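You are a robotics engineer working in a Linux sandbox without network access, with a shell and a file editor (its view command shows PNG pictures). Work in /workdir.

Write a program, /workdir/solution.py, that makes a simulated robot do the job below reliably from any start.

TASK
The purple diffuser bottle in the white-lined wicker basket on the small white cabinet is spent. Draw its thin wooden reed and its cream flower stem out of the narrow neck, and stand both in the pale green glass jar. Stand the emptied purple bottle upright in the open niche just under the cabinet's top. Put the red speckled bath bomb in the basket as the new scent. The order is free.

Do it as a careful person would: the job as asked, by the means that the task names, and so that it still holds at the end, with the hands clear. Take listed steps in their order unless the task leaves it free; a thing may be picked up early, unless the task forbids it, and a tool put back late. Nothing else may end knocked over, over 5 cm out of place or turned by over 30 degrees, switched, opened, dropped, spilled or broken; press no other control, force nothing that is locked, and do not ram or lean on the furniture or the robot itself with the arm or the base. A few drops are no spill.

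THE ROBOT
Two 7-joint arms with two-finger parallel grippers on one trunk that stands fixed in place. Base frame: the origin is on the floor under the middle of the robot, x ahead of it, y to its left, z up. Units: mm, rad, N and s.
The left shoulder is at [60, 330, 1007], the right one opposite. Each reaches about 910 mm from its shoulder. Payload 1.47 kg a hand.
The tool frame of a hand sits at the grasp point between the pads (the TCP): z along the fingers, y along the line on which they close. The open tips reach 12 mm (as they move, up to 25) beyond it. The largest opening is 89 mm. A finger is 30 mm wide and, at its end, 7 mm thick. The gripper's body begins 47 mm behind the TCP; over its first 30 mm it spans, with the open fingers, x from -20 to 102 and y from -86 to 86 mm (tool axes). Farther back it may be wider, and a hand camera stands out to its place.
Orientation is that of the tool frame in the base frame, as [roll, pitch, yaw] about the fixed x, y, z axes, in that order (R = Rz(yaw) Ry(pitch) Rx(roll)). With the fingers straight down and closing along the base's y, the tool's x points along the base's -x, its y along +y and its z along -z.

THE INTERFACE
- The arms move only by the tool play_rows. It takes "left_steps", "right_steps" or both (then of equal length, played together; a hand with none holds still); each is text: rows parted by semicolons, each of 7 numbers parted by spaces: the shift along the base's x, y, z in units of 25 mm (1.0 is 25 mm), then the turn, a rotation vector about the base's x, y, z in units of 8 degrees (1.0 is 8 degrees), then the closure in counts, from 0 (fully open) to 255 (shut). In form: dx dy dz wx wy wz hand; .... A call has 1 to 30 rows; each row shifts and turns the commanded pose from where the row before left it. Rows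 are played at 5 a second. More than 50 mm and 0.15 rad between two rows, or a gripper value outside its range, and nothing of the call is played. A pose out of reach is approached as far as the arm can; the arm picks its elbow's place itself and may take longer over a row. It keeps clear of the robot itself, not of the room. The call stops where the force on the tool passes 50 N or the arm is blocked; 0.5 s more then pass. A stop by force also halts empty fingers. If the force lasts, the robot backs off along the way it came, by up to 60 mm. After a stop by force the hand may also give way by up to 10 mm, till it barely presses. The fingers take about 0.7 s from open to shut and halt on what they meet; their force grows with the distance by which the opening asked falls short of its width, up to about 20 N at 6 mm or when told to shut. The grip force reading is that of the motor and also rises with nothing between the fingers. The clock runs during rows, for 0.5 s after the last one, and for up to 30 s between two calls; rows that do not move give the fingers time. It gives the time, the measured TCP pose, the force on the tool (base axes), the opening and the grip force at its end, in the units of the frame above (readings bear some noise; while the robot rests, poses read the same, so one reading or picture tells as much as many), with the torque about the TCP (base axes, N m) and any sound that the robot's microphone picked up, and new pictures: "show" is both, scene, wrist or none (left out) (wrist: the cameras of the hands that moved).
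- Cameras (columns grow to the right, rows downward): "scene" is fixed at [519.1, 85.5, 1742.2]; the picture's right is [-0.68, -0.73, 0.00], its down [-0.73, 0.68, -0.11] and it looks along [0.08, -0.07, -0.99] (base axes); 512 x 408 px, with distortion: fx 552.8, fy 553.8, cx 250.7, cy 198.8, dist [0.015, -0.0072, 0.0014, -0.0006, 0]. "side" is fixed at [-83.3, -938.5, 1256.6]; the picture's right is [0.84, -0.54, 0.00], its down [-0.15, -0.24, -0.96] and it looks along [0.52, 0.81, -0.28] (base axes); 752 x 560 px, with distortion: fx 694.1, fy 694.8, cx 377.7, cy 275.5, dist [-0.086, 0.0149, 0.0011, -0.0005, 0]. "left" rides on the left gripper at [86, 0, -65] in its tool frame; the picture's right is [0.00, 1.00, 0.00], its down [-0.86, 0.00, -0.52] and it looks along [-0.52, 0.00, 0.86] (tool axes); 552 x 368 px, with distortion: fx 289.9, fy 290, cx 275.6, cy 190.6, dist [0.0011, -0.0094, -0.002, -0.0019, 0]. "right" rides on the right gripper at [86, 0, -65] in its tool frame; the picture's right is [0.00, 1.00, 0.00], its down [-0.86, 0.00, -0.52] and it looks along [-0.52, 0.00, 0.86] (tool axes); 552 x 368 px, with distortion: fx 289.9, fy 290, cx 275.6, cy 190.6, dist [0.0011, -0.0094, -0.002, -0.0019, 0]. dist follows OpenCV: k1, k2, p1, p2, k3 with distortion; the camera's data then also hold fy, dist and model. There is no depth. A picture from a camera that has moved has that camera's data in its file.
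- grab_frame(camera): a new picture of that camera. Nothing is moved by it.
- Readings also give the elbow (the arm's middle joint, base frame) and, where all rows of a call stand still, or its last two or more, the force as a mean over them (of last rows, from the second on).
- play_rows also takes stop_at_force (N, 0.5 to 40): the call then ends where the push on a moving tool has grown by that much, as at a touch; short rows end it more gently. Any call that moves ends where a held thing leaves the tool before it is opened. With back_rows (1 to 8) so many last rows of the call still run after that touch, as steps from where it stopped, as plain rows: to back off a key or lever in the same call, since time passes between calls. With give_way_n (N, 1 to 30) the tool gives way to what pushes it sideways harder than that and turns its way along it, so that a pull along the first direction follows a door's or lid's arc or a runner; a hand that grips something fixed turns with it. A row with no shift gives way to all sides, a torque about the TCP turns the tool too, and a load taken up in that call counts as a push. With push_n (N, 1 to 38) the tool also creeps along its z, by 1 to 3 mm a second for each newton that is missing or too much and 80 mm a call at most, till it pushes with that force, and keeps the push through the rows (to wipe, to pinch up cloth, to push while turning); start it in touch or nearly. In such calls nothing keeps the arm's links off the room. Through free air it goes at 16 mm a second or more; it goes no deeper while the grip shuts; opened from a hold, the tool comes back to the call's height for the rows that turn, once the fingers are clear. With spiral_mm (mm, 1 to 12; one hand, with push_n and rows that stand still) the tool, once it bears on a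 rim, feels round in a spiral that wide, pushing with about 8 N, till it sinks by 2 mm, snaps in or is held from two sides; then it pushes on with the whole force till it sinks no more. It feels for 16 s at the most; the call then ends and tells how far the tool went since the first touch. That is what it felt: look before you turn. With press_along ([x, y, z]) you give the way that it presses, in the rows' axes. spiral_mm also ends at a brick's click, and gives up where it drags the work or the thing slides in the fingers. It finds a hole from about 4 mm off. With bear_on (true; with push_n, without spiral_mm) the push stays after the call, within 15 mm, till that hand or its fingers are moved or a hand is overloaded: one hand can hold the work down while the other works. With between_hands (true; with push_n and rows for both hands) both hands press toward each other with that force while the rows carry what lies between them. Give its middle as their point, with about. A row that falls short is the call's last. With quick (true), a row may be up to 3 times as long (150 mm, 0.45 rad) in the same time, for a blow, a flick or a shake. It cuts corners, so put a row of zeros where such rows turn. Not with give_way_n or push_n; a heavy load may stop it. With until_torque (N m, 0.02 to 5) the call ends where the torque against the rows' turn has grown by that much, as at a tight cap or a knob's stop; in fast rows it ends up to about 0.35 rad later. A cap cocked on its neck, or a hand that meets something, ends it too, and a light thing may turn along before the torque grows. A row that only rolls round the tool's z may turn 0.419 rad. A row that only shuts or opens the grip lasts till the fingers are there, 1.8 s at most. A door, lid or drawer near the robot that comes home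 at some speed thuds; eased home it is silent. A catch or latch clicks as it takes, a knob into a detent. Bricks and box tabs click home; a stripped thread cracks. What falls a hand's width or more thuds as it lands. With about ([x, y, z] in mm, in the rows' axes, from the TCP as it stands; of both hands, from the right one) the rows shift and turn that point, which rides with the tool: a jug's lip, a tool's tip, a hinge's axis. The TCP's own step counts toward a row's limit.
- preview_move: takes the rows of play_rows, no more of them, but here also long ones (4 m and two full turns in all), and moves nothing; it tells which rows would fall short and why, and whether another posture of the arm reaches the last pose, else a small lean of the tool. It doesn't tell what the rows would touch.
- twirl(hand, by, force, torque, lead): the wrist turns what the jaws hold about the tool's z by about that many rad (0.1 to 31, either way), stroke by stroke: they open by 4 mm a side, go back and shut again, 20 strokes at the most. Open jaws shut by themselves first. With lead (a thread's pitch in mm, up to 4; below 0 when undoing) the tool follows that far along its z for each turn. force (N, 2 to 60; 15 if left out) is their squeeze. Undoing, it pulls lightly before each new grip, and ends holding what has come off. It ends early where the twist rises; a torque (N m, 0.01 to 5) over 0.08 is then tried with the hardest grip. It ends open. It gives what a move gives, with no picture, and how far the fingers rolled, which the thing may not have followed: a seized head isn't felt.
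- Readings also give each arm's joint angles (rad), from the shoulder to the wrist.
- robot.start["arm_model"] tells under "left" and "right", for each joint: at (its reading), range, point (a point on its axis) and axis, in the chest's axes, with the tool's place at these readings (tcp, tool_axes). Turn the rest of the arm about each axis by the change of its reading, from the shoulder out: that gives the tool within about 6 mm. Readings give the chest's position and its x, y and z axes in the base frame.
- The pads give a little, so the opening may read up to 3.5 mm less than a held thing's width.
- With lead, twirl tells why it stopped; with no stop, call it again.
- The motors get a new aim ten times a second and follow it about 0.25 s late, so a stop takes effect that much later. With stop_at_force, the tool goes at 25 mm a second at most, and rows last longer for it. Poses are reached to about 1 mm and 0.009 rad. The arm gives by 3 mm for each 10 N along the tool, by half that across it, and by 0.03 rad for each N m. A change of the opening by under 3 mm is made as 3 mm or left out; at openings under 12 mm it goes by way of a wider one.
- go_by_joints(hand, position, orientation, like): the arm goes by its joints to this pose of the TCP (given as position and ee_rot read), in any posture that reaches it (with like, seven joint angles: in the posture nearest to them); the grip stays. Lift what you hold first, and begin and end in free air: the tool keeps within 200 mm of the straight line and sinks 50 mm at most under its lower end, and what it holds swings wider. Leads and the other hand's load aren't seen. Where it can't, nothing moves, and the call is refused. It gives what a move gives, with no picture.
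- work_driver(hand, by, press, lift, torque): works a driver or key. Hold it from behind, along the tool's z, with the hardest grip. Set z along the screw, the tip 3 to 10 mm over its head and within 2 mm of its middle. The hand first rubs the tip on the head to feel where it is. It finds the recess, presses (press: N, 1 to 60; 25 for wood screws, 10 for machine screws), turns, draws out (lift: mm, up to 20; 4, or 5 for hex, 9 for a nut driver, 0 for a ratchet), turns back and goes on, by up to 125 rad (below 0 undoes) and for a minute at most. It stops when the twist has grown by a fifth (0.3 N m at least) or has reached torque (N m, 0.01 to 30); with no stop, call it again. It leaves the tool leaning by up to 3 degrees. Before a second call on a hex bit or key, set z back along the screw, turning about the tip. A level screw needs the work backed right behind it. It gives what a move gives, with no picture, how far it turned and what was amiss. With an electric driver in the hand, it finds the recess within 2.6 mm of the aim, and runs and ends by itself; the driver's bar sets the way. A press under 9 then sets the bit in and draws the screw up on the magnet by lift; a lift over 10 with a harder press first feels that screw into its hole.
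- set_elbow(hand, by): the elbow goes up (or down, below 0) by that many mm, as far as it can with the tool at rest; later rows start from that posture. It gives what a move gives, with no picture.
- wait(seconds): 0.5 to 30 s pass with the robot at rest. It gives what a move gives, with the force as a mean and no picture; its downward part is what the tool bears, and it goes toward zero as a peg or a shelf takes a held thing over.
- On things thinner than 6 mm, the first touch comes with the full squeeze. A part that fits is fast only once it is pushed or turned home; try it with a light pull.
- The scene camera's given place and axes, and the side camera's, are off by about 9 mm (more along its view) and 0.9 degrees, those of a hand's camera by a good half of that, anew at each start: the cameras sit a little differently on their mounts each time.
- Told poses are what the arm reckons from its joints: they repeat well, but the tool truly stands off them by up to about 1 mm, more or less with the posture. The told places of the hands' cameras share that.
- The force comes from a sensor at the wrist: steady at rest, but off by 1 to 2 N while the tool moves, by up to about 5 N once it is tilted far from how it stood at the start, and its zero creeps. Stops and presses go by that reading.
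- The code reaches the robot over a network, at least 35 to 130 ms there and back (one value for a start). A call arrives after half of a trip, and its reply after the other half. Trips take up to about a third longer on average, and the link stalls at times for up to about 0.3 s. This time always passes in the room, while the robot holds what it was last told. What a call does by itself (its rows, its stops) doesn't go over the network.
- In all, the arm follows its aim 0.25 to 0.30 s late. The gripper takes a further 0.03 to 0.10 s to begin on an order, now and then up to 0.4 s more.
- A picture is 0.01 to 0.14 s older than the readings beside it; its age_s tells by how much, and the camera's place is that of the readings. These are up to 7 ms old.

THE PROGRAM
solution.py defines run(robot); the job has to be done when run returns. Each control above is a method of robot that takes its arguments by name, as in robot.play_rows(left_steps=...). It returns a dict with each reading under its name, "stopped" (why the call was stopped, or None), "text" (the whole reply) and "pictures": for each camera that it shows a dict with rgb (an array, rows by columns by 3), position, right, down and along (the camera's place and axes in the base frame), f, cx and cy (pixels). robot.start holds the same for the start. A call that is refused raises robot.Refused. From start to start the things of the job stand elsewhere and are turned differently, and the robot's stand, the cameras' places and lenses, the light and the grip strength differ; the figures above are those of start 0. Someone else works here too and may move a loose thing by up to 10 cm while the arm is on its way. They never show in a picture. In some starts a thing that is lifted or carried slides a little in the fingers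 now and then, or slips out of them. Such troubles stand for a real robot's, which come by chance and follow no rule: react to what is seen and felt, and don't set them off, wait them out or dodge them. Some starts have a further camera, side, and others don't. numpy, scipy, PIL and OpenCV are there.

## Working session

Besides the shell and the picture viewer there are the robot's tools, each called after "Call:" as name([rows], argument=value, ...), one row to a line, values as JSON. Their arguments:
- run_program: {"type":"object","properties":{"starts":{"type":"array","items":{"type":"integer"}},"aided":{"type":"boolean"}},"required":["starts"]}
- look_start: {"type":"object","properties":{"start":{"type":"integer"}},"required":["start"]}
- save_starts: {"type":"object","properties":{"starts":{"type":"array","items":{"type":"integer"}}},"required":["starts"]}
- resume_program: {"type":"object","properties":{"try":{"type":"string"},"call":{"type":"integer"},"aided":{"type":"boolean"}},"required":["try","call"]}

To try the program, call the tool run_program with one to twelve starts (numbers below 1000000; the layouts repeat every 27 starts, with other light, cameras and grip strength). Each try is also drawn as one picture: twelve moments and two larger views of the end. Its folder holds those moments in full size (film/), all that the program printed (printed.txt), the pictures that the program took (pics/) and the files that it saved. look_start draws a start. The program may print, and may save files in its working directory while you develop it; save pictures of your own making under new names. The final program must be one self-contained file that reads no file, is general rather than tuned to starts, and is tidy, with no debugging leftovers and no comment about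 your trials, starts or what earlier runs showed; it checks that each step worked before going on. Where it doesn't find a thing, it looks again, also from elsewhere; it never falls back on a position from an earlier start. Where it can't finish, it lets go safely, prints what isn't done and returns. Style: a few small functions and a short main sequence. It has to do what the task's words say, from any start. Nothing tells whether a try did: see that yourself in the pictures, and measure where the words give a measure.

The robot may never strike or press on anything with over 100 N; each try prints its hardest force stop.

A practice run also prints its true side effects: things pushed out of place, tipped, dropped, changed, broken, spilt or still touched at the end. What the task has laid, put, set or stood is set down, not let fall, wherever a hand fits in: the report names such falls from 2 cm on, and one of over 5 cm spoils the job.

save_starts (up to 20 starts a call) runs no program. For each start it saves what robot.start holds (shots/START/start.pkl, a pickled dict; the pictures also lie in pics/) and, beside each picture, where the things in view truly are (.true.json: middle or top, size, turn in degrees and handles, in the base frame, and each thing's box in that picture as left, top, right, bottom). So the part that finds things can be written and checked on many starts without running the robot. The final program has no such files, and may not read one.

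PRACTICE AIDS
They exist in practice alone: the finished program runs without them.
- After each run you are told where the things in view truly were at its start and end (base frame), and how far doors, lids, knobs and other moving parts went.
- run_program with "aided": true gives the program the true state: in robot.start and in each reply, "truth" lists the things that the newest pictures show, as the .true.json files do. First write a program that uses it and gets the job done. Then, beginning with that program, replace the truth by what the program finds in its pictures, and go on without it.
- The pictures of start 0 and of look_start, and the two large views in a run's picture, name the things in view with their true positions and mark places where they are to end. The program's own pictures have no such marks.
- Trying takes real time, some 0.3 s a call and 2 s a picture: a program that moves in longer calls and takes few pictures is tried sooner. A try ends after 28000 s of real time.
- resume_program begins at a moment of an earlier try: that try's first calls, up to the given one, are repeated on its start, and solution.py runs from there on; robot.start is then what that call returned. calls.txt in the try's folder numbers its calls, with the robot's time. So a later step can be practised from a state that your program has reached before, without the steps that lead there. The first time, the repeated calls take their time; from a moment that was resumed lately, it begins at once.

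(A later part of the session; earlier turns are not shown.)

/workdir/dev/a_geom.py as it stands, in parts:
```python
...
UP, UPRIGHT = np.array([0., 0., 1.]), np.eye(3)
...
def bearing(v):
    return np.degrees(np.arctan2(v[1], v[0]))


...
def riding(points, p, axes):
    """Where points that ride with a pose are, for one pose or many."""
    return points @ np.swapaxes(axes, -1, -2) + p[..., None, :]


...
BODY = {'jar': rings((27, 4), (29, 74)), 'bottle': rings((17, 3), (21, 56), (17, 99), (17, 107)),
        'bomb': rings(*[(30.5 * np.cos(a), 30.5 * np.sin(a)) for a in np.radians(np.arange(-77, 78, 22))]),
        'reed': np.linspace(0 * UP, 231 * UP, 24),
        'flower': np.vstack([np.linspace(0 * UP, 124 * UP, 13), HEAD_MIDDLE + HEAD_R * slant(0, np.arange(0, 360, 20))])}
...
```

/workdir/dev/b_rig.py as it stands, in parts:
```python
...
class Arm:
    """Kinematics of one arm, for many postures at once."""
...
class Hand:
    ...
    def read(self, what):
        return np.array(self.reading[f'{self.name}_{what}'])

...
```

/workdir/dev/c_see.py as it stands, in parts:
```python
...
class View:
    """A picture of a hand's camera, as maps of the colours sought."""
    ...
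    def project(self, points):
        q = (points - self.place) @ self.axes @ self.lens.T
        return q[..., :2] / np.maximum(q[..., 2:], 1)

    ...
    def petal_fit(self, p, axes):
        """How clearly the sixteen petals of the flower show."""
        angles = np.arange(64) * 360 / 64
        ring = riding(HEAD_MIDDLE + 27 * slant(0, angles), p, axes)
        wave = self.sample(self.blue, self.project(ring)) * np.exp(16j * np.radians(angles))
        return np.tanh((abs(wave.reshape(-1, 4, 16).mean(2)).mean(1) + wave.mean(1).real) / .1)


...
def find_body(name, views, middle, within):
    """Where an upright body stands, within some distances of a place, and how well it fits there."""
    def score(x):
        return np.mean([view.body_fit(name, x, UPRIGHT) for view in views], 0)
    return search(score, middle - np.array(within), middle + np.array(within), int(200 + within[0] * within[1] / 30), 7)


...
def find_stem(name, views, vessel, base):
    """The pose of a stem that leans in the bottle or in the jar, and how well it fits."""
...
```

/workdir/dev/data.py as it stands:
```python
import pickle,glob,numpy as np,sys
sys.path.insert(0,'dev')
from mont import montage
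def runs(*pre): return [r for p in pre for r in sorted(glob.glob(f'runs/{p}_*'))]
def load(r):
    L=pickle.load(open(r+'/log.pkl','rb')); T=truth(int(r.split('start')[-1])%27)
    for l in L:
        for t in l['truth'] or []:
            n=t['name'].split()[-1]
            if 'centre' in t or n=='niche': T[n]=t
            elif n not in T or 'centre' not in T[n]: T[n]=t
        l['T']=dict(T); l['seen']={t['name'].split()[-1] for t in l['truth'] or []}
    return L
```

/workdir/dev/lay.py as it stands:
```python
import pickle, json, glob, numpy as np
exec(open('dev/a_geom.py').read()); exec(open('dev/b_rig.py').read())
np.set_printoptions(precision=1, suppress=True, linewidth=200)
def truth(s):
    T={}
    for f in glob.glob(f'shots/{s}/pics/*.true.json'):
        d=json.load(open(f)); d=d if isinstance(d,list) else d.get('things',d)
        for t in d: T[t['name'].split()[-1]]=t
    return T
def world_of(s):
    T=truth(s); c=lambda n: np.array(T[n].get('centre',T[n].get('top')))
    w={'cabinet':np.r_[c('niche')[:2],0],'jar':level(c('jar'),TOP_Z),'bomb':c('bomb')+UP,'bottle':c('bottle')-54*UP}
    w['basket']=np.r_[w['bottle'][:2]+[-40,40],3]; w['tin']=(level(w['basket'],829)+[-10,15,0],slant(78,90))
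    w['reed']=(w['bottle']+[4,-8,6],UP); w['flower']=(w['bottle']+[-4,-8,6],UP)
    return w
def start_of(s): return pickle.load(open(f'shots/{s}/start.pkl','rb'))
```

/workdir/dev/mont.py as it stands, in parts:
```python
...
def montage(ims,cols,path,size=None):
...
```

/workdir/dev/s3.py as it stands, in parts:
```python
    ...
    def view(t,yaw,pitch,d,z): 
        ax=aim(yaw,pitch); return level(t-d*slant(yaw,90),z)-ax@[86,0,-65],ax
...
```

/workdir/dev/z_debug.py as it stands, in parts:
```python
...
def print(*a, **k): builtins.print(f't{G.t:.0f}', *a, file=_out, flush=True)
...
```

```bash
cd /workdir; grep -v "joints allow" runs/009_start27/trace.txt | cut -c1-200; cat dev/mont.py; cat dev/pe.py; cat dev/fake.py
```

```text
t0 -- unfold
t6    correction [-2.  4.  2.]
t11    correction [-4. -0. -0.]
t11 -- survey
t11    #3 body jar [ 2 -1  0] 0.72
t11    #3 body bomb [1 0 1] 0.87
t11    #3 body bottle [2 0 0] 0.66
t11    cabinet [693.  43.  -1.] [ 3. -2. -1.] 0.71
t11    basket [ 2. -1.  4.] 1.04
t11    tin [3 0 0] 0.35 yaw -12
t11    #3 stem reed bottle [-2 -3  0] 0.61 az -16
t11    #3 stem flower bottle [ 5 -2  0] 0.59 az -125
t11 -- fetch_flower
t29    #5 body bottle [ 1 -1  0] 0.60
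t29    #5 stem flower bottle [ 3 -1  0] 0.68 az -101
t33    take left flower w 7.2 [ 3 -1  0]
t36  m fetch_flower: reed [729.  76. 908.]->[734.  92. 907.] yaw 21.0 tilt 10
t36 -- put_flower
t40    #6 body jar [ 1 -2  0] 0.68
t44    #7 body jar [ 1 -1  0] 0.67
t44    #7 held flower [ 3 -1  0] -> [ 2 -1  0] tilt 0/ 0
t45    #8 body jar [ 1 -2  0] 0.68
t45    #8 held flower [ 1 -2 -1] -> [ 1 -2  2] tilt 0/ 0
t51    #9 body jar [ 1 -1  0] 0.65
t53    let go left flower foot [672. -35. 789.] [ 0 -2  3] F [-0.  0.  2.]
t54  m put_flower: flower [625. -26. 870.]->[624. -27. 866.] yaw -54.0 tilt 34
t56 -- survey
t65    #11 body jar [2 0 0] 0.71
t65    #11 body bomb [1 1 1] 0.87
t65    #11 body bottle [2 1 0] 0.78
t65    basket [ 1. -1.  2.] 1.12
t65    tin [ 3 -1  0] 0.34 yaw -12
t65    #11 stem reed bottle [4 0 0] 0.89 az 57
t65    #11 stem flower jar [7 1 3] 0.61 az 180
t65 -- fetch_reed
t81    #13 body bottle [1 0 0] 0.69
t81    #13 stem reed bottle [ 1 -1  0] 0.88 az 50
t85    take left reed w 2.8 [ 1 -1  0]
t87 -- put_reed
t90    #14 body jar [ 2 -1  0] 0.62
t94    #15 body jar [ 2 -1  0] 0.61
t94    #15 held reed [2 0 0] -> [4 0 1] tilt 1/ 1
t96    #16 body jar [ 2 -1  0] 0.61
t96    #16 held reed [4 0 1] -> [2 0 0] tilt 1/ 0
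t102    #17 body jar [ 2 -1  0] 0.61
t104    let go left reed foot [640. -22. 787.] [ 1 -1 -1] F [-0.  0.  0.]
t105  m put_reed: reed [693. -22. 890.]->[692. -23. 884.] yaw 62.0 tilt 33
t107 -- survey
t116    #19 body jar [ 3 -1  0] 0.62
t116    #19 body bomb [1 0 1] 0.87
t116    #19 body bottle [2 1 0] 0.86
t116    basket [ 2. -1.  3.] 1.12
t116    tin [ 2 -1  0] 0.34 yaw -11
t116    #19 stem reed jar [ 3  1 -1] 0.75 az -2
t116    #19 stem flower jar [ 5 -1  3] 0.52 az 175
t116 -- fetch_bottle
t124    #20 body bottle [1 0 0] 0.69
t128    take left bottle w 33.6 [1 0 0]
t130 -- put_bottle
t135    #21 held bottle [ 0  0 -1] -> [0 0 0] tilt 0/ 0
t140    take right bottle w 43.6 [1 0 0]
t140    let go left bottle foot [ 500.   -0. 1020.] [1 0 0] F [ 0.  0. -1.]
t147 !! put_bottle: bottle slid [16. -3. -6.]->[15. -1. -4.] at [471. -26. 928.] tilt 26
t147 !! TROUBLE put_bottle the right arm refused: it found no way there; nothing moved
t147 the right arm refused: it found no way there; nothing moved
t147 -- back_off
t151 -- put_bottle
t151    long way right put_bottle 3.3
t172    let go right bottle foot [647.  33. 560.] [ 1 -1  0] F [-2.  0.  1.]
t176    #22 body bottle [ 3 -1  0] 0.72
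t176 -- survey
t191    #24 body jar [ 3 -1  0] 0.61
t191    #24 body bomb [1 0 1] 0.86
t191    basket [ 2. -1.  3.] 1.14
t191    tin [ 3 -1  0] 0.35 yaw -12
t191    #24 stem reed jar [4 1 0] 0.75 az -2
t191    #24 stem flower jar [6 1 3] 0.51 az 177
t191 -- fetch_bomb
t195    plan right 72 [11.  9.  6.  4.]
t205    #25 body bomb [-1 -2  1] 0.87
t209    take right bomb w 59.6 [-1 -2  1]
t211 -- put_bomb
t211    plan right 66 [ 6.  5.  1. -3.]
t231    let go right bomb foot [708.  83. 820.] [ 1 -2  2] F [-1.  0.  0.]
t232 !! put_bomb: bomb [707.  85. 818.]->[703.  67. 816.] yaw 121.0 tilt 3
t235    #26 body bomb [1 3 0] 0.89
t235 -- survey
t244    #28 body jar [ 3 -1  0] 0.61
t244    basket [ 2. -1.  3.] 1.13
t244    tin [ 11 -54   0] 0.42 yaw -36
t244    #28 stem reed jar [5 1 0] 0.75 az -2
t244    #28 stem flower jar [5 0 3] 0.48 az 176
t244 All done.
import sys,pickle,cv2,numpy as np
def montage(ims,cols,path,size=None):
    size=size or (max(i.shape[1] for i in ims),max(i.shape[0] for i in ims))
    out=[]
    for im in ims:
        s=min(size[0]/im.shape[1],size[1]/im.shape[0])
        im=cv2.resize(im,None,fx=s,fy=s,interpolation=cv2.INTER_AREA if s<1 else cv2.INTER_CUBIC)
        c=np.zeros((size[1],size[0],3),np.uint8); c[:im.shape[0],:im.shape[1]]=im[:size[1],:size[0]]; out.append(c)
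    while len(out)%cols: out.append(out[0]*0)
    cv2.imwrite(path,np.vstack([np.hstack(out[i:i+cols]) for i in range(0,len(out),cols)]))
if __name__=='__main__':
    L=pickle.load(open(sys.argv[1]+'/log.pkl','rb'))
    idx=[int(a) for a in sys.argv[4:]] or range(len(L))
    ims=[]
    for i in idx:
        im=L[i]['pic']['rgb'][:,:,::-1].copy(); cv2.putText(im,f"{i} {L[i]['cam']} {L[i]['tag']}",(4,14),0,0.45,(0,0,255),1); ims.append(im)
    w=int(sys.argv[3])
    montage(ims,int(sys.argv[2]),'v/m.jpg',(w,w*2//3))
exec(open('dev/lay.py').read()); exec(open('dev/c_see.py').read()); exec(open('dev/data.py').read())
MOUNT_AXES=np.column_stack([[0,1,0],unit(np.array([-.857,0,-.515])),unit(np.array([-.515,0,.857]))])
def pose_of(l): 
    p=l['pic']; A=np.column_stack([p['right'],p['down'],p['along']]); R=A@MOUNT_AXES.T
    return np.array(p['position'])-R@[86,0,-65],R
def tpos(l,n):
    t=l['T'][n]; c=np.array(t.get('centre',t.get('top')))
    return {'jar':level(c,TOP_Z),'bottle':c-54*UP}.get(n,c)
def draw(im,view,pts,col=(0,0,255),k=1,r=12):
    for u,v in view.project(np.reshape(pts,(-1,3))): cv2.circle(im,(int((u+.5)*k*16-8),int((v+.5)*k*16-8)),r,col,-1,cv2.LINE_AA,4)
def img(view,k=1): return cv2.resize(np.clip(view.rgb,0,255).astype(np.uint8)[:,:,::-1],None,fx=k,fy=k,interpolation=cv2.INTER_CUBIC)
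def corrections(r,L):
    import os
    if not os.path.exists(r+'/corr.pkl'):
        st=pickle.load(open(r+'/moves.pkl','rb'))['start']; C={}
        for cam in ('left','right'):
            ls=[dict(pic=st['pictures'][cam]),[l for l in L if l['cam']==cam][0]]
            C[cam]=camera_correction([(l['pic'],pose_of(l)) for l in ls])
        pickle.dump(C,open(r+'/corr.pkl','wb'))
    return pickle.load(open(r+'/corr.pkl','rb'))
def first(L,tag,cam):
    for l in L:
        if l['tag']==tag and l['cam']==cam: return l
def each(*pre):
    for r in runs(*pre):
        L=load(r); C=corrections(r,L)
        def get(tag,cam):
            l=first(L,tag,cam)
            if l is None: return None
            v=View(l['pic'],C[cam]); v.l=l; return v
        yield r[5:],L,get
def crop(im,c,h,w,k):
    im=cv2.copyMakeBorder(im,h*k,h*k,w*k,w*k,0); u,v=(int(c[0]*k)+w*k,int(c[1]*k)+h*k); return im[max(v-h*k,0):v+h*k,max(u-w*k,0):u+w*k]
def loop(hx,hy,z,n=14):
    c=[[-hx,-hy,z],[hx,-hy,z],[hx,hy,z],[-hx,hy,z],[-hx,-hy,z]]
    return np.vstack([np.linspace(a,b,n) for a,b in zip(c,c[1:])])
"""kinematic dry run: python3 dev/fake.py 0 1 2 ..."""
import sys,time,pickle,json,glob
for p in ('a_geom','b_rig','c_see','d_jobs'): exec(compile(open(f'dev/{p}.py').read(),p,'exec'))
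np.set_printoptions(precision=1, suppress=True, linewidth=200)
def truth(s):
    T={}
    for f in glob.glob(f'shots/{s}/pics/*.true.json'):
        d=json.load(open(f)); d=d if isinstance(d,list) else d.get('things',d)
        for t in d: T[t['name'].split()[-1]]=t
    return T
Arm.pose=lambda self,q: tuple(x[0] for x in self.chain(q[None])[:2])
class Fake:
    class Refused(Exception): pass
    def __init__(s,k,seed):
        s.start=pickle.load(open(f'shots/{k%27}/start.pkl','rb')); s.rng=np.random.default_rng(seed)
        T=truth(k%27); c=lambda n: np.array(T[n].get('centre',T[n].get('top')))
        w=s.w=World(); w.cabinet=np.r_[c('niche')[:2],0]; b=c('bottle')-54*UP; w.basket=np.r_[b[:2]+[-40,40],3]
        w.note('jar','top',(level(c('jar'),TOP_Z),UPRIGHT)); w.note('bomb','top',(c('bomb')+UP,UPRIGHT)); w.note('bottle','basket',(b,UPRIGHT))
        w.note('tin','basket',(level(w.basket,829)+[-10,15,0]-14*slant(78,90),aim(78,0)))
        w.note('reed','bottle',(b+[4,-6,6],UPRIGHT)); w.note('flower','bottle',(b+[-4,-6,6],turn(UP,-20.)))
        s.arm={h:Arm(s.start,h) for h in SHOULDER}; s.q={h:np.array(s.start[h+'_joint angles']) for h in SHOULDER}
        s.width={h:88.8 for h in SHOULDER}; s.held={h:None for h in SHOULDER}; s.t=0; s.calls=0; s.pics=0; s.notes=[]; s.worst={}
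        s.start=dict(s.start,**s.reply())
    def reply(s,stopped=None):
        r=dict(stopped=stopped,text='',clock=s.t)
        for h in SHOULDER:
            p,A=s.arm[h].pose(s.q[h]); r.update({h+'_position':p,h+'_ee_rot':Rot.from_matrix(A).as_euler('xyz'),h+'_grip_width':s.width[h],h+'_joint angles':s.q[h].copy()})
        return r
    def low(s,key,v):
        key=(s.stage,)+key
        s.worst[key]=min(s.worst.get(key,999),float(v))
    def check(s,h):
        p,A,J,links=[x[0] for x in s.arm[h].chain(s.q[h][None])]; cloud=riding(hand_cloud(s.width[h]),p,A)
        load=riding(riding(BODY[s.held[h][0]],*s.held[h][1]),p,A) if s.held[h] else None
        names=['room','cabinet','basket',*s.w.poses]
        for n in names:
            sh=obstacles(s.w,*[m for m in names if m!=n])
            if n!=s.target: s.low((h[0]+'hand',n),gap(cloud,sh))
            s.low((h[0]+'arm',n),gap(links,sh)-LINK_R)
            if load is not None and (s.held[h][0],n) not in (('reed','jar'),('flower','jar'),('reed','bottle'),('flower','bottle'),('bomb','cabinet'),('bottle','basket'),('bomb','basket'),('bottle','cabinet'),('flower','reed'),('reed','flower'),('reed','cabinet'),('flower','cabinet')): s.low(('load',n),gap(load,sh))
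        o='left' if h=='right' else 'right'; po,Ao,_,lo=[x[0] for x in s.arm[o].chain(s.q[o][None])]
        s.low(('hands',''),cKDTree(riding(hand_cloud(s.width[o]),po,Ao)).query(cloud)[0].min()+5)
        s.low(('arms',''),np.linalg.norm(links[:,None]-lo,axis=2).min()-2*LINK_R); s.low((h[0]+'arm','trunk'),gap(links,TRUNK)-LINK_R)
        s.low((h[0]+'limit',''),100*np.minimum(s.q[h]-s.arm[h].low,s.arm[h].high-s.q[h]).min()); s.low((h[0]+'sing',''),300*np.linalg.svd(J,compute_uv=False)[-1])
    def play_rows(s,left_steps=None,right_steps=None,stop_at_force=None):
        h='left' if left_steps else 'right'; rows=np.array([r.split() for r in (left_steps or right_steps).split(';')],float)
        assert len(rows)<=30 and np.linalg.norm(rows[:,:3],axis=1).max()*25<=50 and np.radians(np.linalg.norm(rows[:,3:6],axis=1).max()*8)<=.15
        s.calls+=1; s.t+=.6+.2*len(rows); pose=s.arm[h].pose(s.q[h])
        for r in rows:
            new=(pose[0]+25*r[:3],Rot.from_rotvec(8*r[3:6],degrees=True).as_matrix()@pose[1])
            for x in trace([pose,new],10,.05)[1:]:
                for _ in range(3): q,e=s.arm[h].step(s.q[h][None],x); s.q[h]=q[0]
            s.low((h[0]+'track',''),8-e[0]); pose=new; s.fingers(h,88.8*(1-r[6]/255)); s.check(h)
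            if stop_at_force and s.held[h]:
                n,hold=s.held[h]; p,A=s.arm[h].pose(s.q[h]); z=(p+A@hold[0])[2]
                if z<{'bomb':816,'bottle':560}.get(n,786): return s.reply('touch')
        return s.reply()
    def fingers(s,h,asked):
        p,A=s.arm[h].pose(s.q[h]); o='left' if h=='right' else 'right'
        if asked<1 and not s.held[h]:
            n=s.target
            if s.held[o]: po,Ao=s.arm[o].pose(s.q[o]); pose=(po+Ao@s.held[o][1][0],Ao@s.held[o][1][1])
            else: pose=s.w.take(n)
            s.held[h]=(n,(A.T@(pose[0]-p),A.T@pose[1])); s.width[h]={'reed':2.8,'flower':9.,'bomb':59.,'bottle':43. if h=='right' else 33.}[n]
        elif asked>=1:
            s.width[h]=asked
            if s.held[h]:
                n,hold=s.held[h]; s.held[h]=None; pose=(p+A@hold[0],A@hold[1])
                if s.held[o]: return
                if n in STEM_LENGTH:
                    az=bearing(pose[1][:,2]); pose=(pose[0]-8*slant(az,90),turn(slant(az+90,90),6.)@pose[1]); s.notes.append(f'{n} az {az:.0f}')
                    if n=='flower':
                        az=s.rng.uniform(-180,180); s.w.note('reed','bottle',(s.w['bottle']+6*UP-19*slant(az,90),turn(slant(az+90,90),15.5))); s.notes.append(f'(reed leans {az:.0f})')
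                if n=='bomb': s.notes.append(f'bomb drop {pose[0][2]-816:.0f} by {h}')
                s.w.note(n,GOAL[n],pose)
    def go_by_joints(s,hand,position,orientation,like):
        q=np.array(like)[None]; pose=(np.array(position),Rot.from_euler('xyz',orientation).as_matrix())
        for _ in range(8): q,e=s.arm[hand].step(q,pose)
        if e[0]>2: raise s.Refused('no ik')
        q0=s.q[hand]; s.swung=getattr(s,'swung',0)+abs(q[0]-q0).max(); s.calls+=1; s.t+=1.6
        for t in np.linspace(0,1,int(abs(q[0]-q0).max()/.15)+2)[1:]:
            s.q[hand]=q0+t*(q[0]-q0); st=s.stage; s.stage=st+'~'; s.check(hand); s.stage=st
        return s.reply()
F=None
def _pic(self): F.pics+=1
Hand.picture=Hand.look=_pic
camera_correction=lambda shots: np.zeros(3)
find_held=lambda *a: None
find_body=lambda n,v,m,w: (F.w[n],1)
def _loc(self,name,views): self.note(name,F.w.places[name],F.w.poses.get(name))
World.locate_body=World.locate_stem=_loc
def _all(self,views):
    self.cabinet,self.basket=F.w.cabinet,F.w.basket
    for n in self.places: _loc(self,n,views)
World.locate_all=_all
if 'confirm_basket' in vars(World): World.confirm_basket=lambda self,views: np.zeros(3)
_attempt=attempt
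def attempt(step,left,right,world,*more):
    F.stage=step.__name__.replace('stem',more[0] if more else '')
    if more: F.target=more[0]
    elif step is survey: F.target=None
    _attempt(step,left,right,world,*more)
_pb=plan_bomb
def plan_bomb(hand,shapes,width,*a):
    r=_pb(hand,shapes,width,*a)
    if F.stage.endswith('bomb'): F.notes.append(f'{"pick" if width>70 else "place"}{hand.name[0]} {r[0][2]:.0f}')
    return r
import builtins
def print(*a): F.notes.append('!!'+F.stage+': '+' '.join(map(str,a)) if a[0]!='All done.' else 'OK')
import os
_plan=Hand.plan
def plan(self,pp,shapes):
    goal,*then=pp; r=_plan(self,pp,shapes); sh=shapes+self.other.shapes()+TRUNK; path=trace([goal,*then],25,.1)
    if r is not None:
        c=self.arm.comfort(r[-1:],path,sh)[0]; L=abs(np.diff(r,axis=0)).max(1).sum()
        if c<.5 or L>3.3: F.notes.append(f'[{F.stage} {self.name[0]} c{c:.1f} L{L:.1f}]')
    elif not os.environ.get('DIAG'): F.notes.append('x')
    else:
        now=self.read('joint angles'); ends=self.arm.postures(now,path,sh); P=builtins.print
        P('FAIL',F.stage,self.name,self.pose[0],now,'goal',goal[0],Rot.from_matrix(goal[1]@aim(0,0).T).as_euler('ZYX',degrees=True),'ends',len(ends),'stretch',[int(stretch(self.name,*x)) for x in (goal,*then)])
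        for e in ends[:3]:
            p,A,_,links=self.arm.chain(between([now,e],.1)); cl=self.cloud()
            P('   ',e,self.arm.comfort(e[None],path,sh),'hand',clearance(cl,p,A,sh).round()[::3],'links',(gap(links,sh)-LINK_R).min().round(),'own',(np.linalg.norm(riding(cl[::20],p,A)[:,:,None]-links[:,None,:7],axis=-1).min()-LINK_R).round())
        if not len(ends):
            q,left=self.arm.solve(RANDOM.uniform(self.arm.low,self.arm.high,(500,7)),goal,30); q=q[left<1]; P('   ik',len(q))
            if len(q):
                for n in range(1,len(path)+1):
                    c=self.arm.comfort(q,path[:n],sh)
                    if c.max()<=.25 or n==len(path): break
                    b=c.argmax()
                qq=q[c.argmax()][None]
                for x in path[:n]: qq,left=self.arm.solve(qq,x,2)
                _,_,J,links=self.arm.chain(qq); P('   at',n,len(path),c.max(),qq[0],left,'sv',np.linalg.svd(J,compute_uv=False)[0,-1].round(3),'gap',np.round([gap(links,x)[0]-LINK_R for x in (shapes,self.other.shapes(),TRUNK)]))
    return r
Hand.plan=plan
LIM={'hands':12,'arms':10,'llimit':6,'rlimit':6,'lsing':8,'rsing':8,'ltrack':5,'rtrack':5}
for k in map(int,sys.argv[1:]):
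    RANDOM=np.random.default_rng(k); F=Fake(k,k); F.target=None; t=time.time(); run(F)
    builtins.print(k,F.w.cabinet[:2].astype(int),f'{time.time()-t:.0f}s t{F.t:.0f} c{F.calls} p{F.pics} rad{F.swung:.0f}',*F.notes,sep=' | ')
    bad=[f'{a}:{b}-{c}={v:.0f}' for (a,b,c),v in F.worst.items() if v<LIM.get(b,6) and not (a.endswith('~') and b.endswith('sing'))]
    builtins.print('     ',*bad,flush=True)
```

View /workdir/runs/009_start50/film.png

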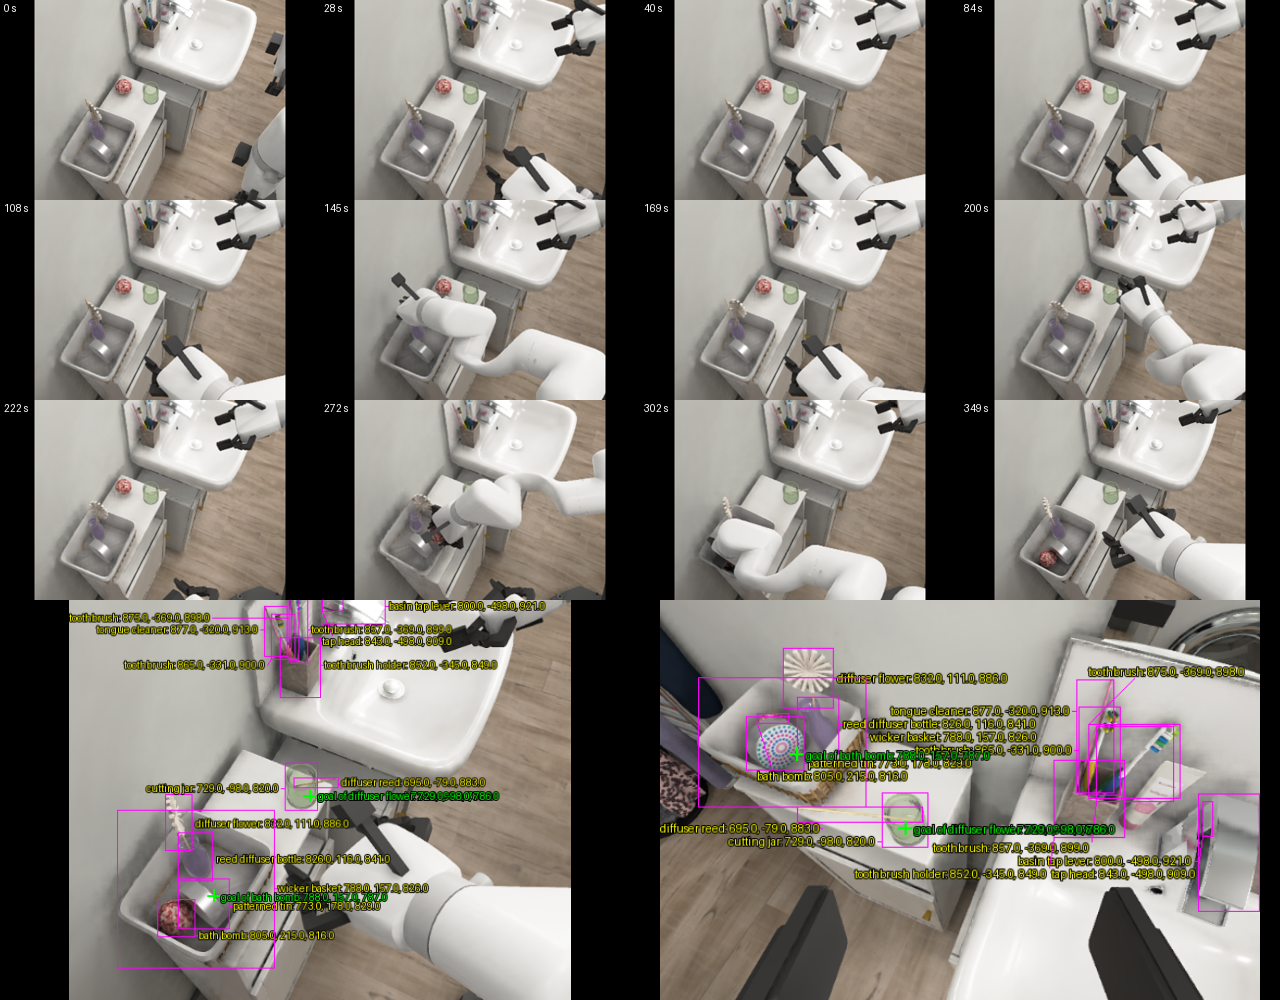

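```bash
cd /workdir; cat dev/data.py; cat dev/lay.py | head -20; cat > dev/t1.py <<'EOF'
import sys,pickle
for p in ('a_geom','b_rig','c_see','d_jobs'): exec(compile(open(f'dev/{p}.py').read(),p,'exec'))
sys.path.insert(0,'dev')
from mont import montage
np.set_printoptions(precision=1, suppress=True, linewidth=200)
def draw(im,view,pts,col=(0,0,255),k=1,r=12):
    for u,v in view.project(np.reshape(pts,(-1,3))): cv2.circle(im,(int((u+.5)*k*16-8),int((v+.5)*k*16-8)),r,col,-1,cv2.LINE_AA,4)
def img(view,k=1): return cv2.resize(np.clip(view.rgb,0,255).astype(np.uint8)[:,:,::-1],None,fx=k,fy=k,interpolation=cv2.INTER_CUBIC)
def crop(im,c,h,w,k):
    im=cv2.copyMakeBorder(im,h*k,h*k,w*k,w*k,0); u,v=(int(c[0]*k)+w*k,int(c[1]*k)+h*k); return im[max(v-h*k,0):v+h*k,max(u-w*k,0):u+w*k]
def T(l): return {t['name'].split()[-1]:t for t in l['truth'] or []}
def V(l,L):
    c=L[-1]['hands'][l['cam']][4]
    return View(l['pic'],c)
EOF
cat > dev/t2.py <<'EOF'
exec(open('dev/t1.py').read())
L=pickle.load(open('runs/009_start50/log.pkl','rb'))
ims=[]
for i in (2,4,8):
    vs=[V(L[i],L),V(L[i+1],L)]
    t=T(L[i])['flower']; print(t)
    b,_=find_body('bottle',vs,np.array([825,120,787.]),[12,12,0])
    for rep in range(3):
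        pose,fit=find_stem('flower',vs,'bottle',b)
        print(i,pose[0],'spin',round(bearing(pose[1][:,0])),'lean',np.degrees(np.arccos(pose[1][2,2])).round(1),'az',round(bearing(pose[1][:,2])),round(fit,2), [v.petal_fit(pose[0][None],pose[1][None]).round(2) for v in vs])
    for v in vs:
        im=img(v,5); draw(im,v,riding(BODY['flower'],*pose),k=5,r=20)
        ims.append(crop(im,v.project(pose[0]+140*UP),45,45,5))
montage(ims,3,'v/m.jpg')
EOF
python3 dev/t2.py
```

```text
import pickle,glob,numpy as np,sys
sys.path.insert(0,'dev')
from mont import montage
def runs(*pre): return [r for p in pre for r in sorted(glob.glob(f'runs/{p}_*'))]
def load(r):
    L=pickle.load(open(r+'/log.pkl','rb')); T=truth(int(r.split('start')[-1])%27)
    for l in L:
        for t in l['truth'] or []:
            n=t['name'].split()[-1]
            if 'centre' in t or n=='niche': T[n]=t
            elif n not in T or 'centre' not in T[n]: T[n]=t
        l['T']=dict(T); l['seen']={t['name'].split()[-1] for t in l['truth'] or []}
    return L
import pickle, json, glob, numpy as np
exec(open('dev/a_geom.py').read()); exec(open('dev/b_rig.py').read())
np.set_printoptions(precision=1, suppress=True, linewidth=200)
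def truth(s):
    T={}
    for f in glob.glob(f'shots/{s}/pics/*.true.json'):
        d=json.load(open(f)); d=d if isinstance(d,list) else d.get('things',d)
        for t in d: T[t['name'].split()[-1]]=t
    return T
def world_of(s):
    T=truth(s); c=lambda n: np.array(T[n].get('centre',T[n].get('top')))
    w={'cabinet':np.r_[c('niche')[:2],0],'jar':level(c('jar'),TOP_Z),'bomb':c('bomb')+UP,'bottle':c('bottle')-54*UP}
    w['basket']=np.r_[w['bottle'][:2]+[-40,40],3]; w['tin']=(level(w['basket'],829)+[-10,15,0],slant(78,90))
    w['reed']=(w['bottle']+[4,-8,6],UP); w['flower']=(w['bottle']+[-4,-8,6],UP)
    return w
def start_of(s): return pickle.load(open(f'shots/{s}/start.pkl','rb'))
{'name': 'diffuser flower', 'centre': [821.0, 109.0, 889.0], 'size': [68.0, 9.0, 192.0], 'yaw': -20.0, 'tilt': 2, 'foot_top_z': [793.0, 985.0]}
2 [830.5 115.8 793. ] spin -35 lean 3.3 az -109 0.53 [array([0.3]), array([0.7])]
2 [830.6 113.8 793. ] spin -35 lean 2.7 az -113 0.52 [array([0.3]), array([0.7])]
2 [830.3 113.9 793. ] spin -35 lean 2.7 az -109 0.52 [array([0.3]), array([0.7])]
{'name': 'diffuser flower', 'centre': [821.0, 109.0, 889.0], 'size': [68.0, 9.0, 192.0], 'yaw': -20.0, 'tilt': 2, 'foot_top_z': [793.0, 985.0]}
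4 [827.5 112.  793. ] spin -5 lean 1.0 az -111 0.54 [array([0.6]), array([0.7])]
4 [827.  111.4 793. ] spin -4 lean 0.8 az -98 0.54 [array([0.6]), array([0.7])]
4 [835.4 115.3 793. ] spin -32 lean 5.2 az -134 0.55 [array([0.6]), array([0.7])]
{'name': 'diffuser flower', 'centre': [821.0, 109.0, 889.0], 'size': [68.0, 9.0, 192.0], 'yaw': -20.0, 'tilt': 2, 'foot_top_z': [793.0, 985.0]}
8 [838.5 125.1 793. ] spin 154 lean 10.8 az -120 0.57 [array([0.6]), array([0.7])]
8 [827.6 111.5 793. ] spin -5 lean 0.9 az -119 0.58 [array([0.6]), array([0.8])]
8 [837.4 123.5 793. ] spin 154 lean 10.2 az -121 0.58 [array([0.6]), array([0.7])]
```

View /workdir/v/m.jpg

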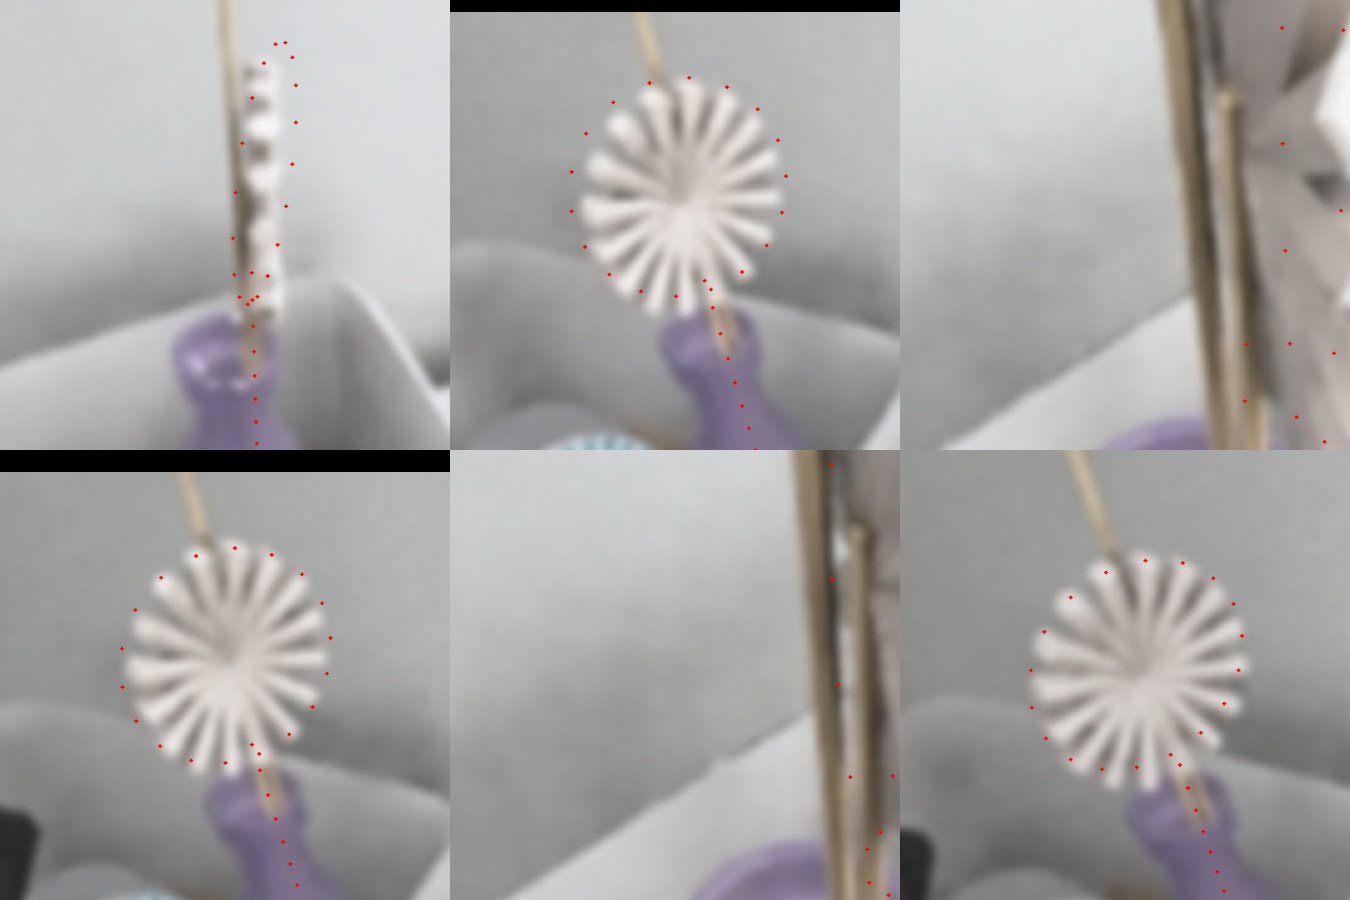

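```bash
cd /workdir; ls runs; cat > dev/t3.py <<'EOF'
exec(open('dev/pe.py').read())
for r in runs('008','009'):
    L=pickle.load(open(r+'/log.pkl','rb'))
    print(r,[(i,l['tag'],l['cam'][0]) for i,l in enumerate(L)][:12])
M=pickle.load(open('runs/009_start27/moves.pkl','rb'))['moves']
np.set_printoptions(precision=2)
for m in M:
    if 140<m['t']<172 and m['hand']=='right': print(round(m['t']),m['stage'],m['q'],m['pose'][0].round(),'like' in m['args'])
EOF
python3 dev/t3.py; grep -n "go_by_joints" runs/009_start27/calls.txt | sed -n 1,3p | cut -c1-400;  grep -n -i "refus" runs/009_start27/calls.txt | cut -c1-500
```

```text
003_start0
004_start23
005_start0
006_start0
007_start15
007_start23
008_start1
008_start15
008_start2
008_start23
008_start4
008_start5
009_start27
009_start50
runs/008_start1 [(0, 'flower survey', 'l'), (1, 'flower survey', 'r'), (2, 'flower survey', 's'), (3, 'flower pre', 'l'), (4, 'flower pre', 'r'), (5, 'flower shut', 'l'), (6, 'flower shut', 'r'), (7, 'flower lifted', 'r'), (8, 'flower lifted', 's'), (9, 'flower bg', 'r'), (10, 'flower hover', 'r'), (11, 'flower hover', 'l')]
runs/008_start15 [(0, 'flower survey', 'l'), (1, 'flower survey', 'r'), (2, 'flower survey', 's'), (3, 'flower pre', 'l'), (4, 'flower pre', 'r'), (5, 'flower shut', 'l'), (6, 'flower shut', 'r'), (7, 'flower lifted', 'r'), (8, 'flower lifted', 's'), (9, 'flower bg', 'r'), (10, 'flower hover', 'r'), (11, 'flower hover', 'l')]
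runs/008_start2 [(0, 'flower survey', 'l'), (1, 'flower survey', 'r'), (2, 'flower survey', 's'), (3, 'flower pre', 'l'), (4, 'flower pre', 'r'), (5, 'flower shut', 'l'), (6, 'flower shut', 'r'), (7, 'flower lifted', 'r'), (8, 'flower lifted', 's'), (9, 'flower bg', 'r'), (10, 'flower hover', 'r'), (11, 'flower hover', 'l')]
runs/008_start23 [(0, 'flower survey', 'l'), (1, 'flower survey', 'r'), (2, 'flower survey', 's'), (3, 'flower pre', 'l'), (4, 'flower pre', 'r'), (5, 'flower shut', 'l'), (6, 'flower shut', 'r'), (7, 'flower lifted', 'r'), (8, 'flower lifted', 's'), (9, 'flower bg', 'r'), (10, 'flower hover', 'r'), (11, 'flower hover', 'l')]
runs/008_start4 [(0, 'flower survey', 'l'), (1, 'flower survey', 'r'), (2, 'flower survey', 's'), (3, 'flower pre', 'l'), (4, 'flower pre', 'r'), (5, 'flower shut', 'l'), (6, 'flower shut', 'r'), (7, 'flower lifted', 'r'), (8, 'flower lifted', 's'), (9, 'flower bg', 'r'), (10, 'flower hover', 'r'), (11, 'flower hover', 'l')]
runs/008_start5 [(0, 'flower survey', 'l'), (1, 'flower survey', 'r'), (2, 'flower survey', 's'), (3, 'flower pre', 'l'), (4, 'flower pre', 'r'), (5, 'flower shut', 'l'), (6, 'flower shut', 'r'), (7, 'flower lifted', 'r'), (8, 'flower lifted', 's'), (9, 'flower bg', 'r'), (10, 'flower hover', 'r'), (11, 'flower hover', 'l')]
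runs/009_start27 [(0, 'unfold', 'l'), (1, 'unfold', 'r'), (2, 'survey', 'l'), (3, 'survey', 'r'), (4, 'fetch_flower', 'l'), (5, 'fetch_flower', 'r'), (6, 'put_flower', 'r'), (7, 'put_flower', 'r'), (8, 'put_flower', 'r'), (9, 'put_flower', 'r'), (10, 'survey', 'l'), (11, 'survey', 'r')]
runs/009_start50 [(0, 'unfold', 'l'), (1, 'unfold', 'r'), (2, 'survey', 'l'), (3, 'survey', 'r'), (4, 'fetch_flower', 'l'), (5, 'fetch_flower', 'r'), (6, 'survey', 'l'), (7, 'survey', 'r'), (8, 'fetch_flower', 'l'), (9, 'fetch_flower', 'r'), (10, 'survey', 'l'), (11, 'survey', 'r')]
147 put_bottle [ 0.83  0.04 -0.01  2.29  2.17 -0.14 -2.03] [465. -31. 915.] True
150 back_off [ 0.93 -0.28 -0.18  2.33  2.13 -0.3  -2.09] [ 485. -106. 1039.] True
151 back_off [ 0.99 -0.59 -0.34  2.33  2.21 -0.47 -2.27] [ 473. -197. 1120.] True
160 put_bottle [ 1.14 -0.75 -0.24  2.23  2.28 -0.81 -2.31] [ 403. -198. 1190.] True
162 put_bottle [ 1.12 -0.35 -0.2   2.2   2.03 -0.84 -1.81] [ 460. -160. 1133.] True
163 put_bottle [ 1.08  0.04 -0.1   2.18  1.73 -0.92 -1.28] [ 500. -105. 1071.] True
165 put_bottle [ 1.22  0.43 -0.19  2.15  1.44 -0.99 -0.76] [520. -38. 983.] True
166 put_bottle [ 1.29  0.83 -0.22  2.12  1.17 -1.04 -0.24] [508.  21. 856.] True
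167 put_bottle [ 1.34  1.22 -0.23  2.09  0.88 -1.11  0.27] [460.  34. 694.] True
169 put_bottle [ 1.25  1.5  -0.33  1.75  0.81 -0.99  0.32] [531.  34. 624.] True
170 put_bottle [ 1.06  1.65 -0.45  1.36  0.72 -0.79  0.28] [645.  33. 613.] False
2:2 3.2 s go_by_joints
3:3 4.6 s go_by_joints
4:4 6.0 s go_by_joints
```

```bash
cd /workdir; cat > dev/t3.py <<'EOF'
exec(open('dev/t1.py').read())
D=pickle.load(open('runs/009_start27/moves.pkl','rb')); M=D['moves']
np.set_printoptions(precision=2)
for i,m in enumerate(M):
    if 128<m['t']<150: print(i,round(m['t'],1),m['hand'][0],m['stage'],m['q'],m['pose'][0].round(),np.array(m['args'].get('like',0)))
arm=Arm(D['start'],'right'); print(arm.low,arm.high)
EOF
python3 dev/t3.py; sed -n 95,125p runs/009_start27/calls.txt
```

```text
61 130.1 l fetch_bottle [-2.19 -0.75  2.02  1.51 -1.58 -0.64  2.01] [ 720.   87. 1008.] 0
62 131.1 r put_bottle [ 0.89 -0.57 -0.3   2.31  2.36 -0.42 -2.42] [ 473. -197. 1120.] 0
63 132.4 r put_bottle [ 1.05 -0.68 -0.26  2.5   2.28 -0.16 -2.42] [ 413.  -88. 1106.] [ 1.06 -0.68 -0.28  2.49  2.33 -0.16 -2.48]
64 134.1 l put_bottle [-1.75 -0.72  1.61  1.74 -1.58 -0.86  1.92] [ 613.   34. 1058.] [-1.75 -0.72  1.62  1.74 -1.58 -0.86  1.92]
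65 135.3 l put_bottle [-1.28 -0.63  1.23  1.96 -1.61 -1.03  1.81] [ 495.    5. 1121.] [-1.31 -0.68  1.22  1.96 -1.58 -1.08  1.82]
66 137.9 r put_bottle [ 0.74 -0.18 -0.05  2.24  2.48  0.14 -2.54] [ 498.   -1. 1060.] 0
67 139.6 r put_bottle [ 0.74 -0.18 -0.05  2.25  2.49  0.15 -2.53] [ 498.   -1. 1058.] 0
68 140.8 l put_bottle [-1.28 -0.64  1.22  1.96 -1.61 -1.02  1.81] [ 497.    6. 1121.] 0
69 142.8 l put_bottle [-1.09 -0.68  0.89  2.02 -1.73 -1.22  1.87] [ 440.   56. 1172.] 0
70 144.3 l put_bottle [-1.16 -0.69  0.45  2.52 -1.72 -1.17  1.45] [ 433.  286. 1120.] [-1.23 -0.72  0.5   2.52 -1.7  -1.22  1.45]
71 146.9 r put_bottle [ 0.83  0.04 -0.01  2.29  2.17 -0.14 -2.03] [465. -31. 915.] [ 0.82  0.04  0.    2.29  2.14 -0.14 -2.  ]
72 148.2 l back_off [-1.03 -0.72  0.64  2.42 -1.65 -0.97  1.67] [ 473.  203. 1120.] [-1.1  -0.76  0.67  2.43 -1.61 -1.02  1.66]
73 149.7 r back_off [ 0.93 -0.28 -0.18  2.33  2.13 -0.3  -2.09] [ 485. -106. 1039.] [ 0.89 -0.27 -0.16  2.3   2.22 -0.3  -2.18]
[-3.05 -2.02 -3.05 -0.05 -3.05 -1.66 -3.05] [3.05 2.06 3.05 3.16 3.05 2.5  3.05]
95 148.2 s go_by_joints
96 149.7 s go_by_joints
97 151.0 s go_by_joints
98 160.2 s go_by_joints
99 161.7 s go_by_joints
100 163.0 s go_by_joints
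101 164.6 s go_by_joints
102 165.9 s go_by_joints
103 167.4 s go_by_joints
104 168.6 s go_by_joints
105 170.3 s play_rows
106 172.2 s play_rows
107 173.2 s play_rows
108 175.7 s play_rows
109 175.8 s grab_frame
110 176.8 s play_rows
111 183.3 s go_by_joints
112 184.7 s go_by_joints
113 186.1 s go_by_joints
114 187.7 s go_by_joints
115 189.1 s go_by_joints
116 190.1 s go_by_joints
117 191.2 s play_rows
118 191.3 s grab_frame
119 191.4 s grab_frame
120 193.9 s go_by_joints
121 194.9 s play_rows
122 203.2 s go_by_joints
123 204.7 s go_by_joints
124 204.7 s grab_frame
125 207.0 s play_rows
```

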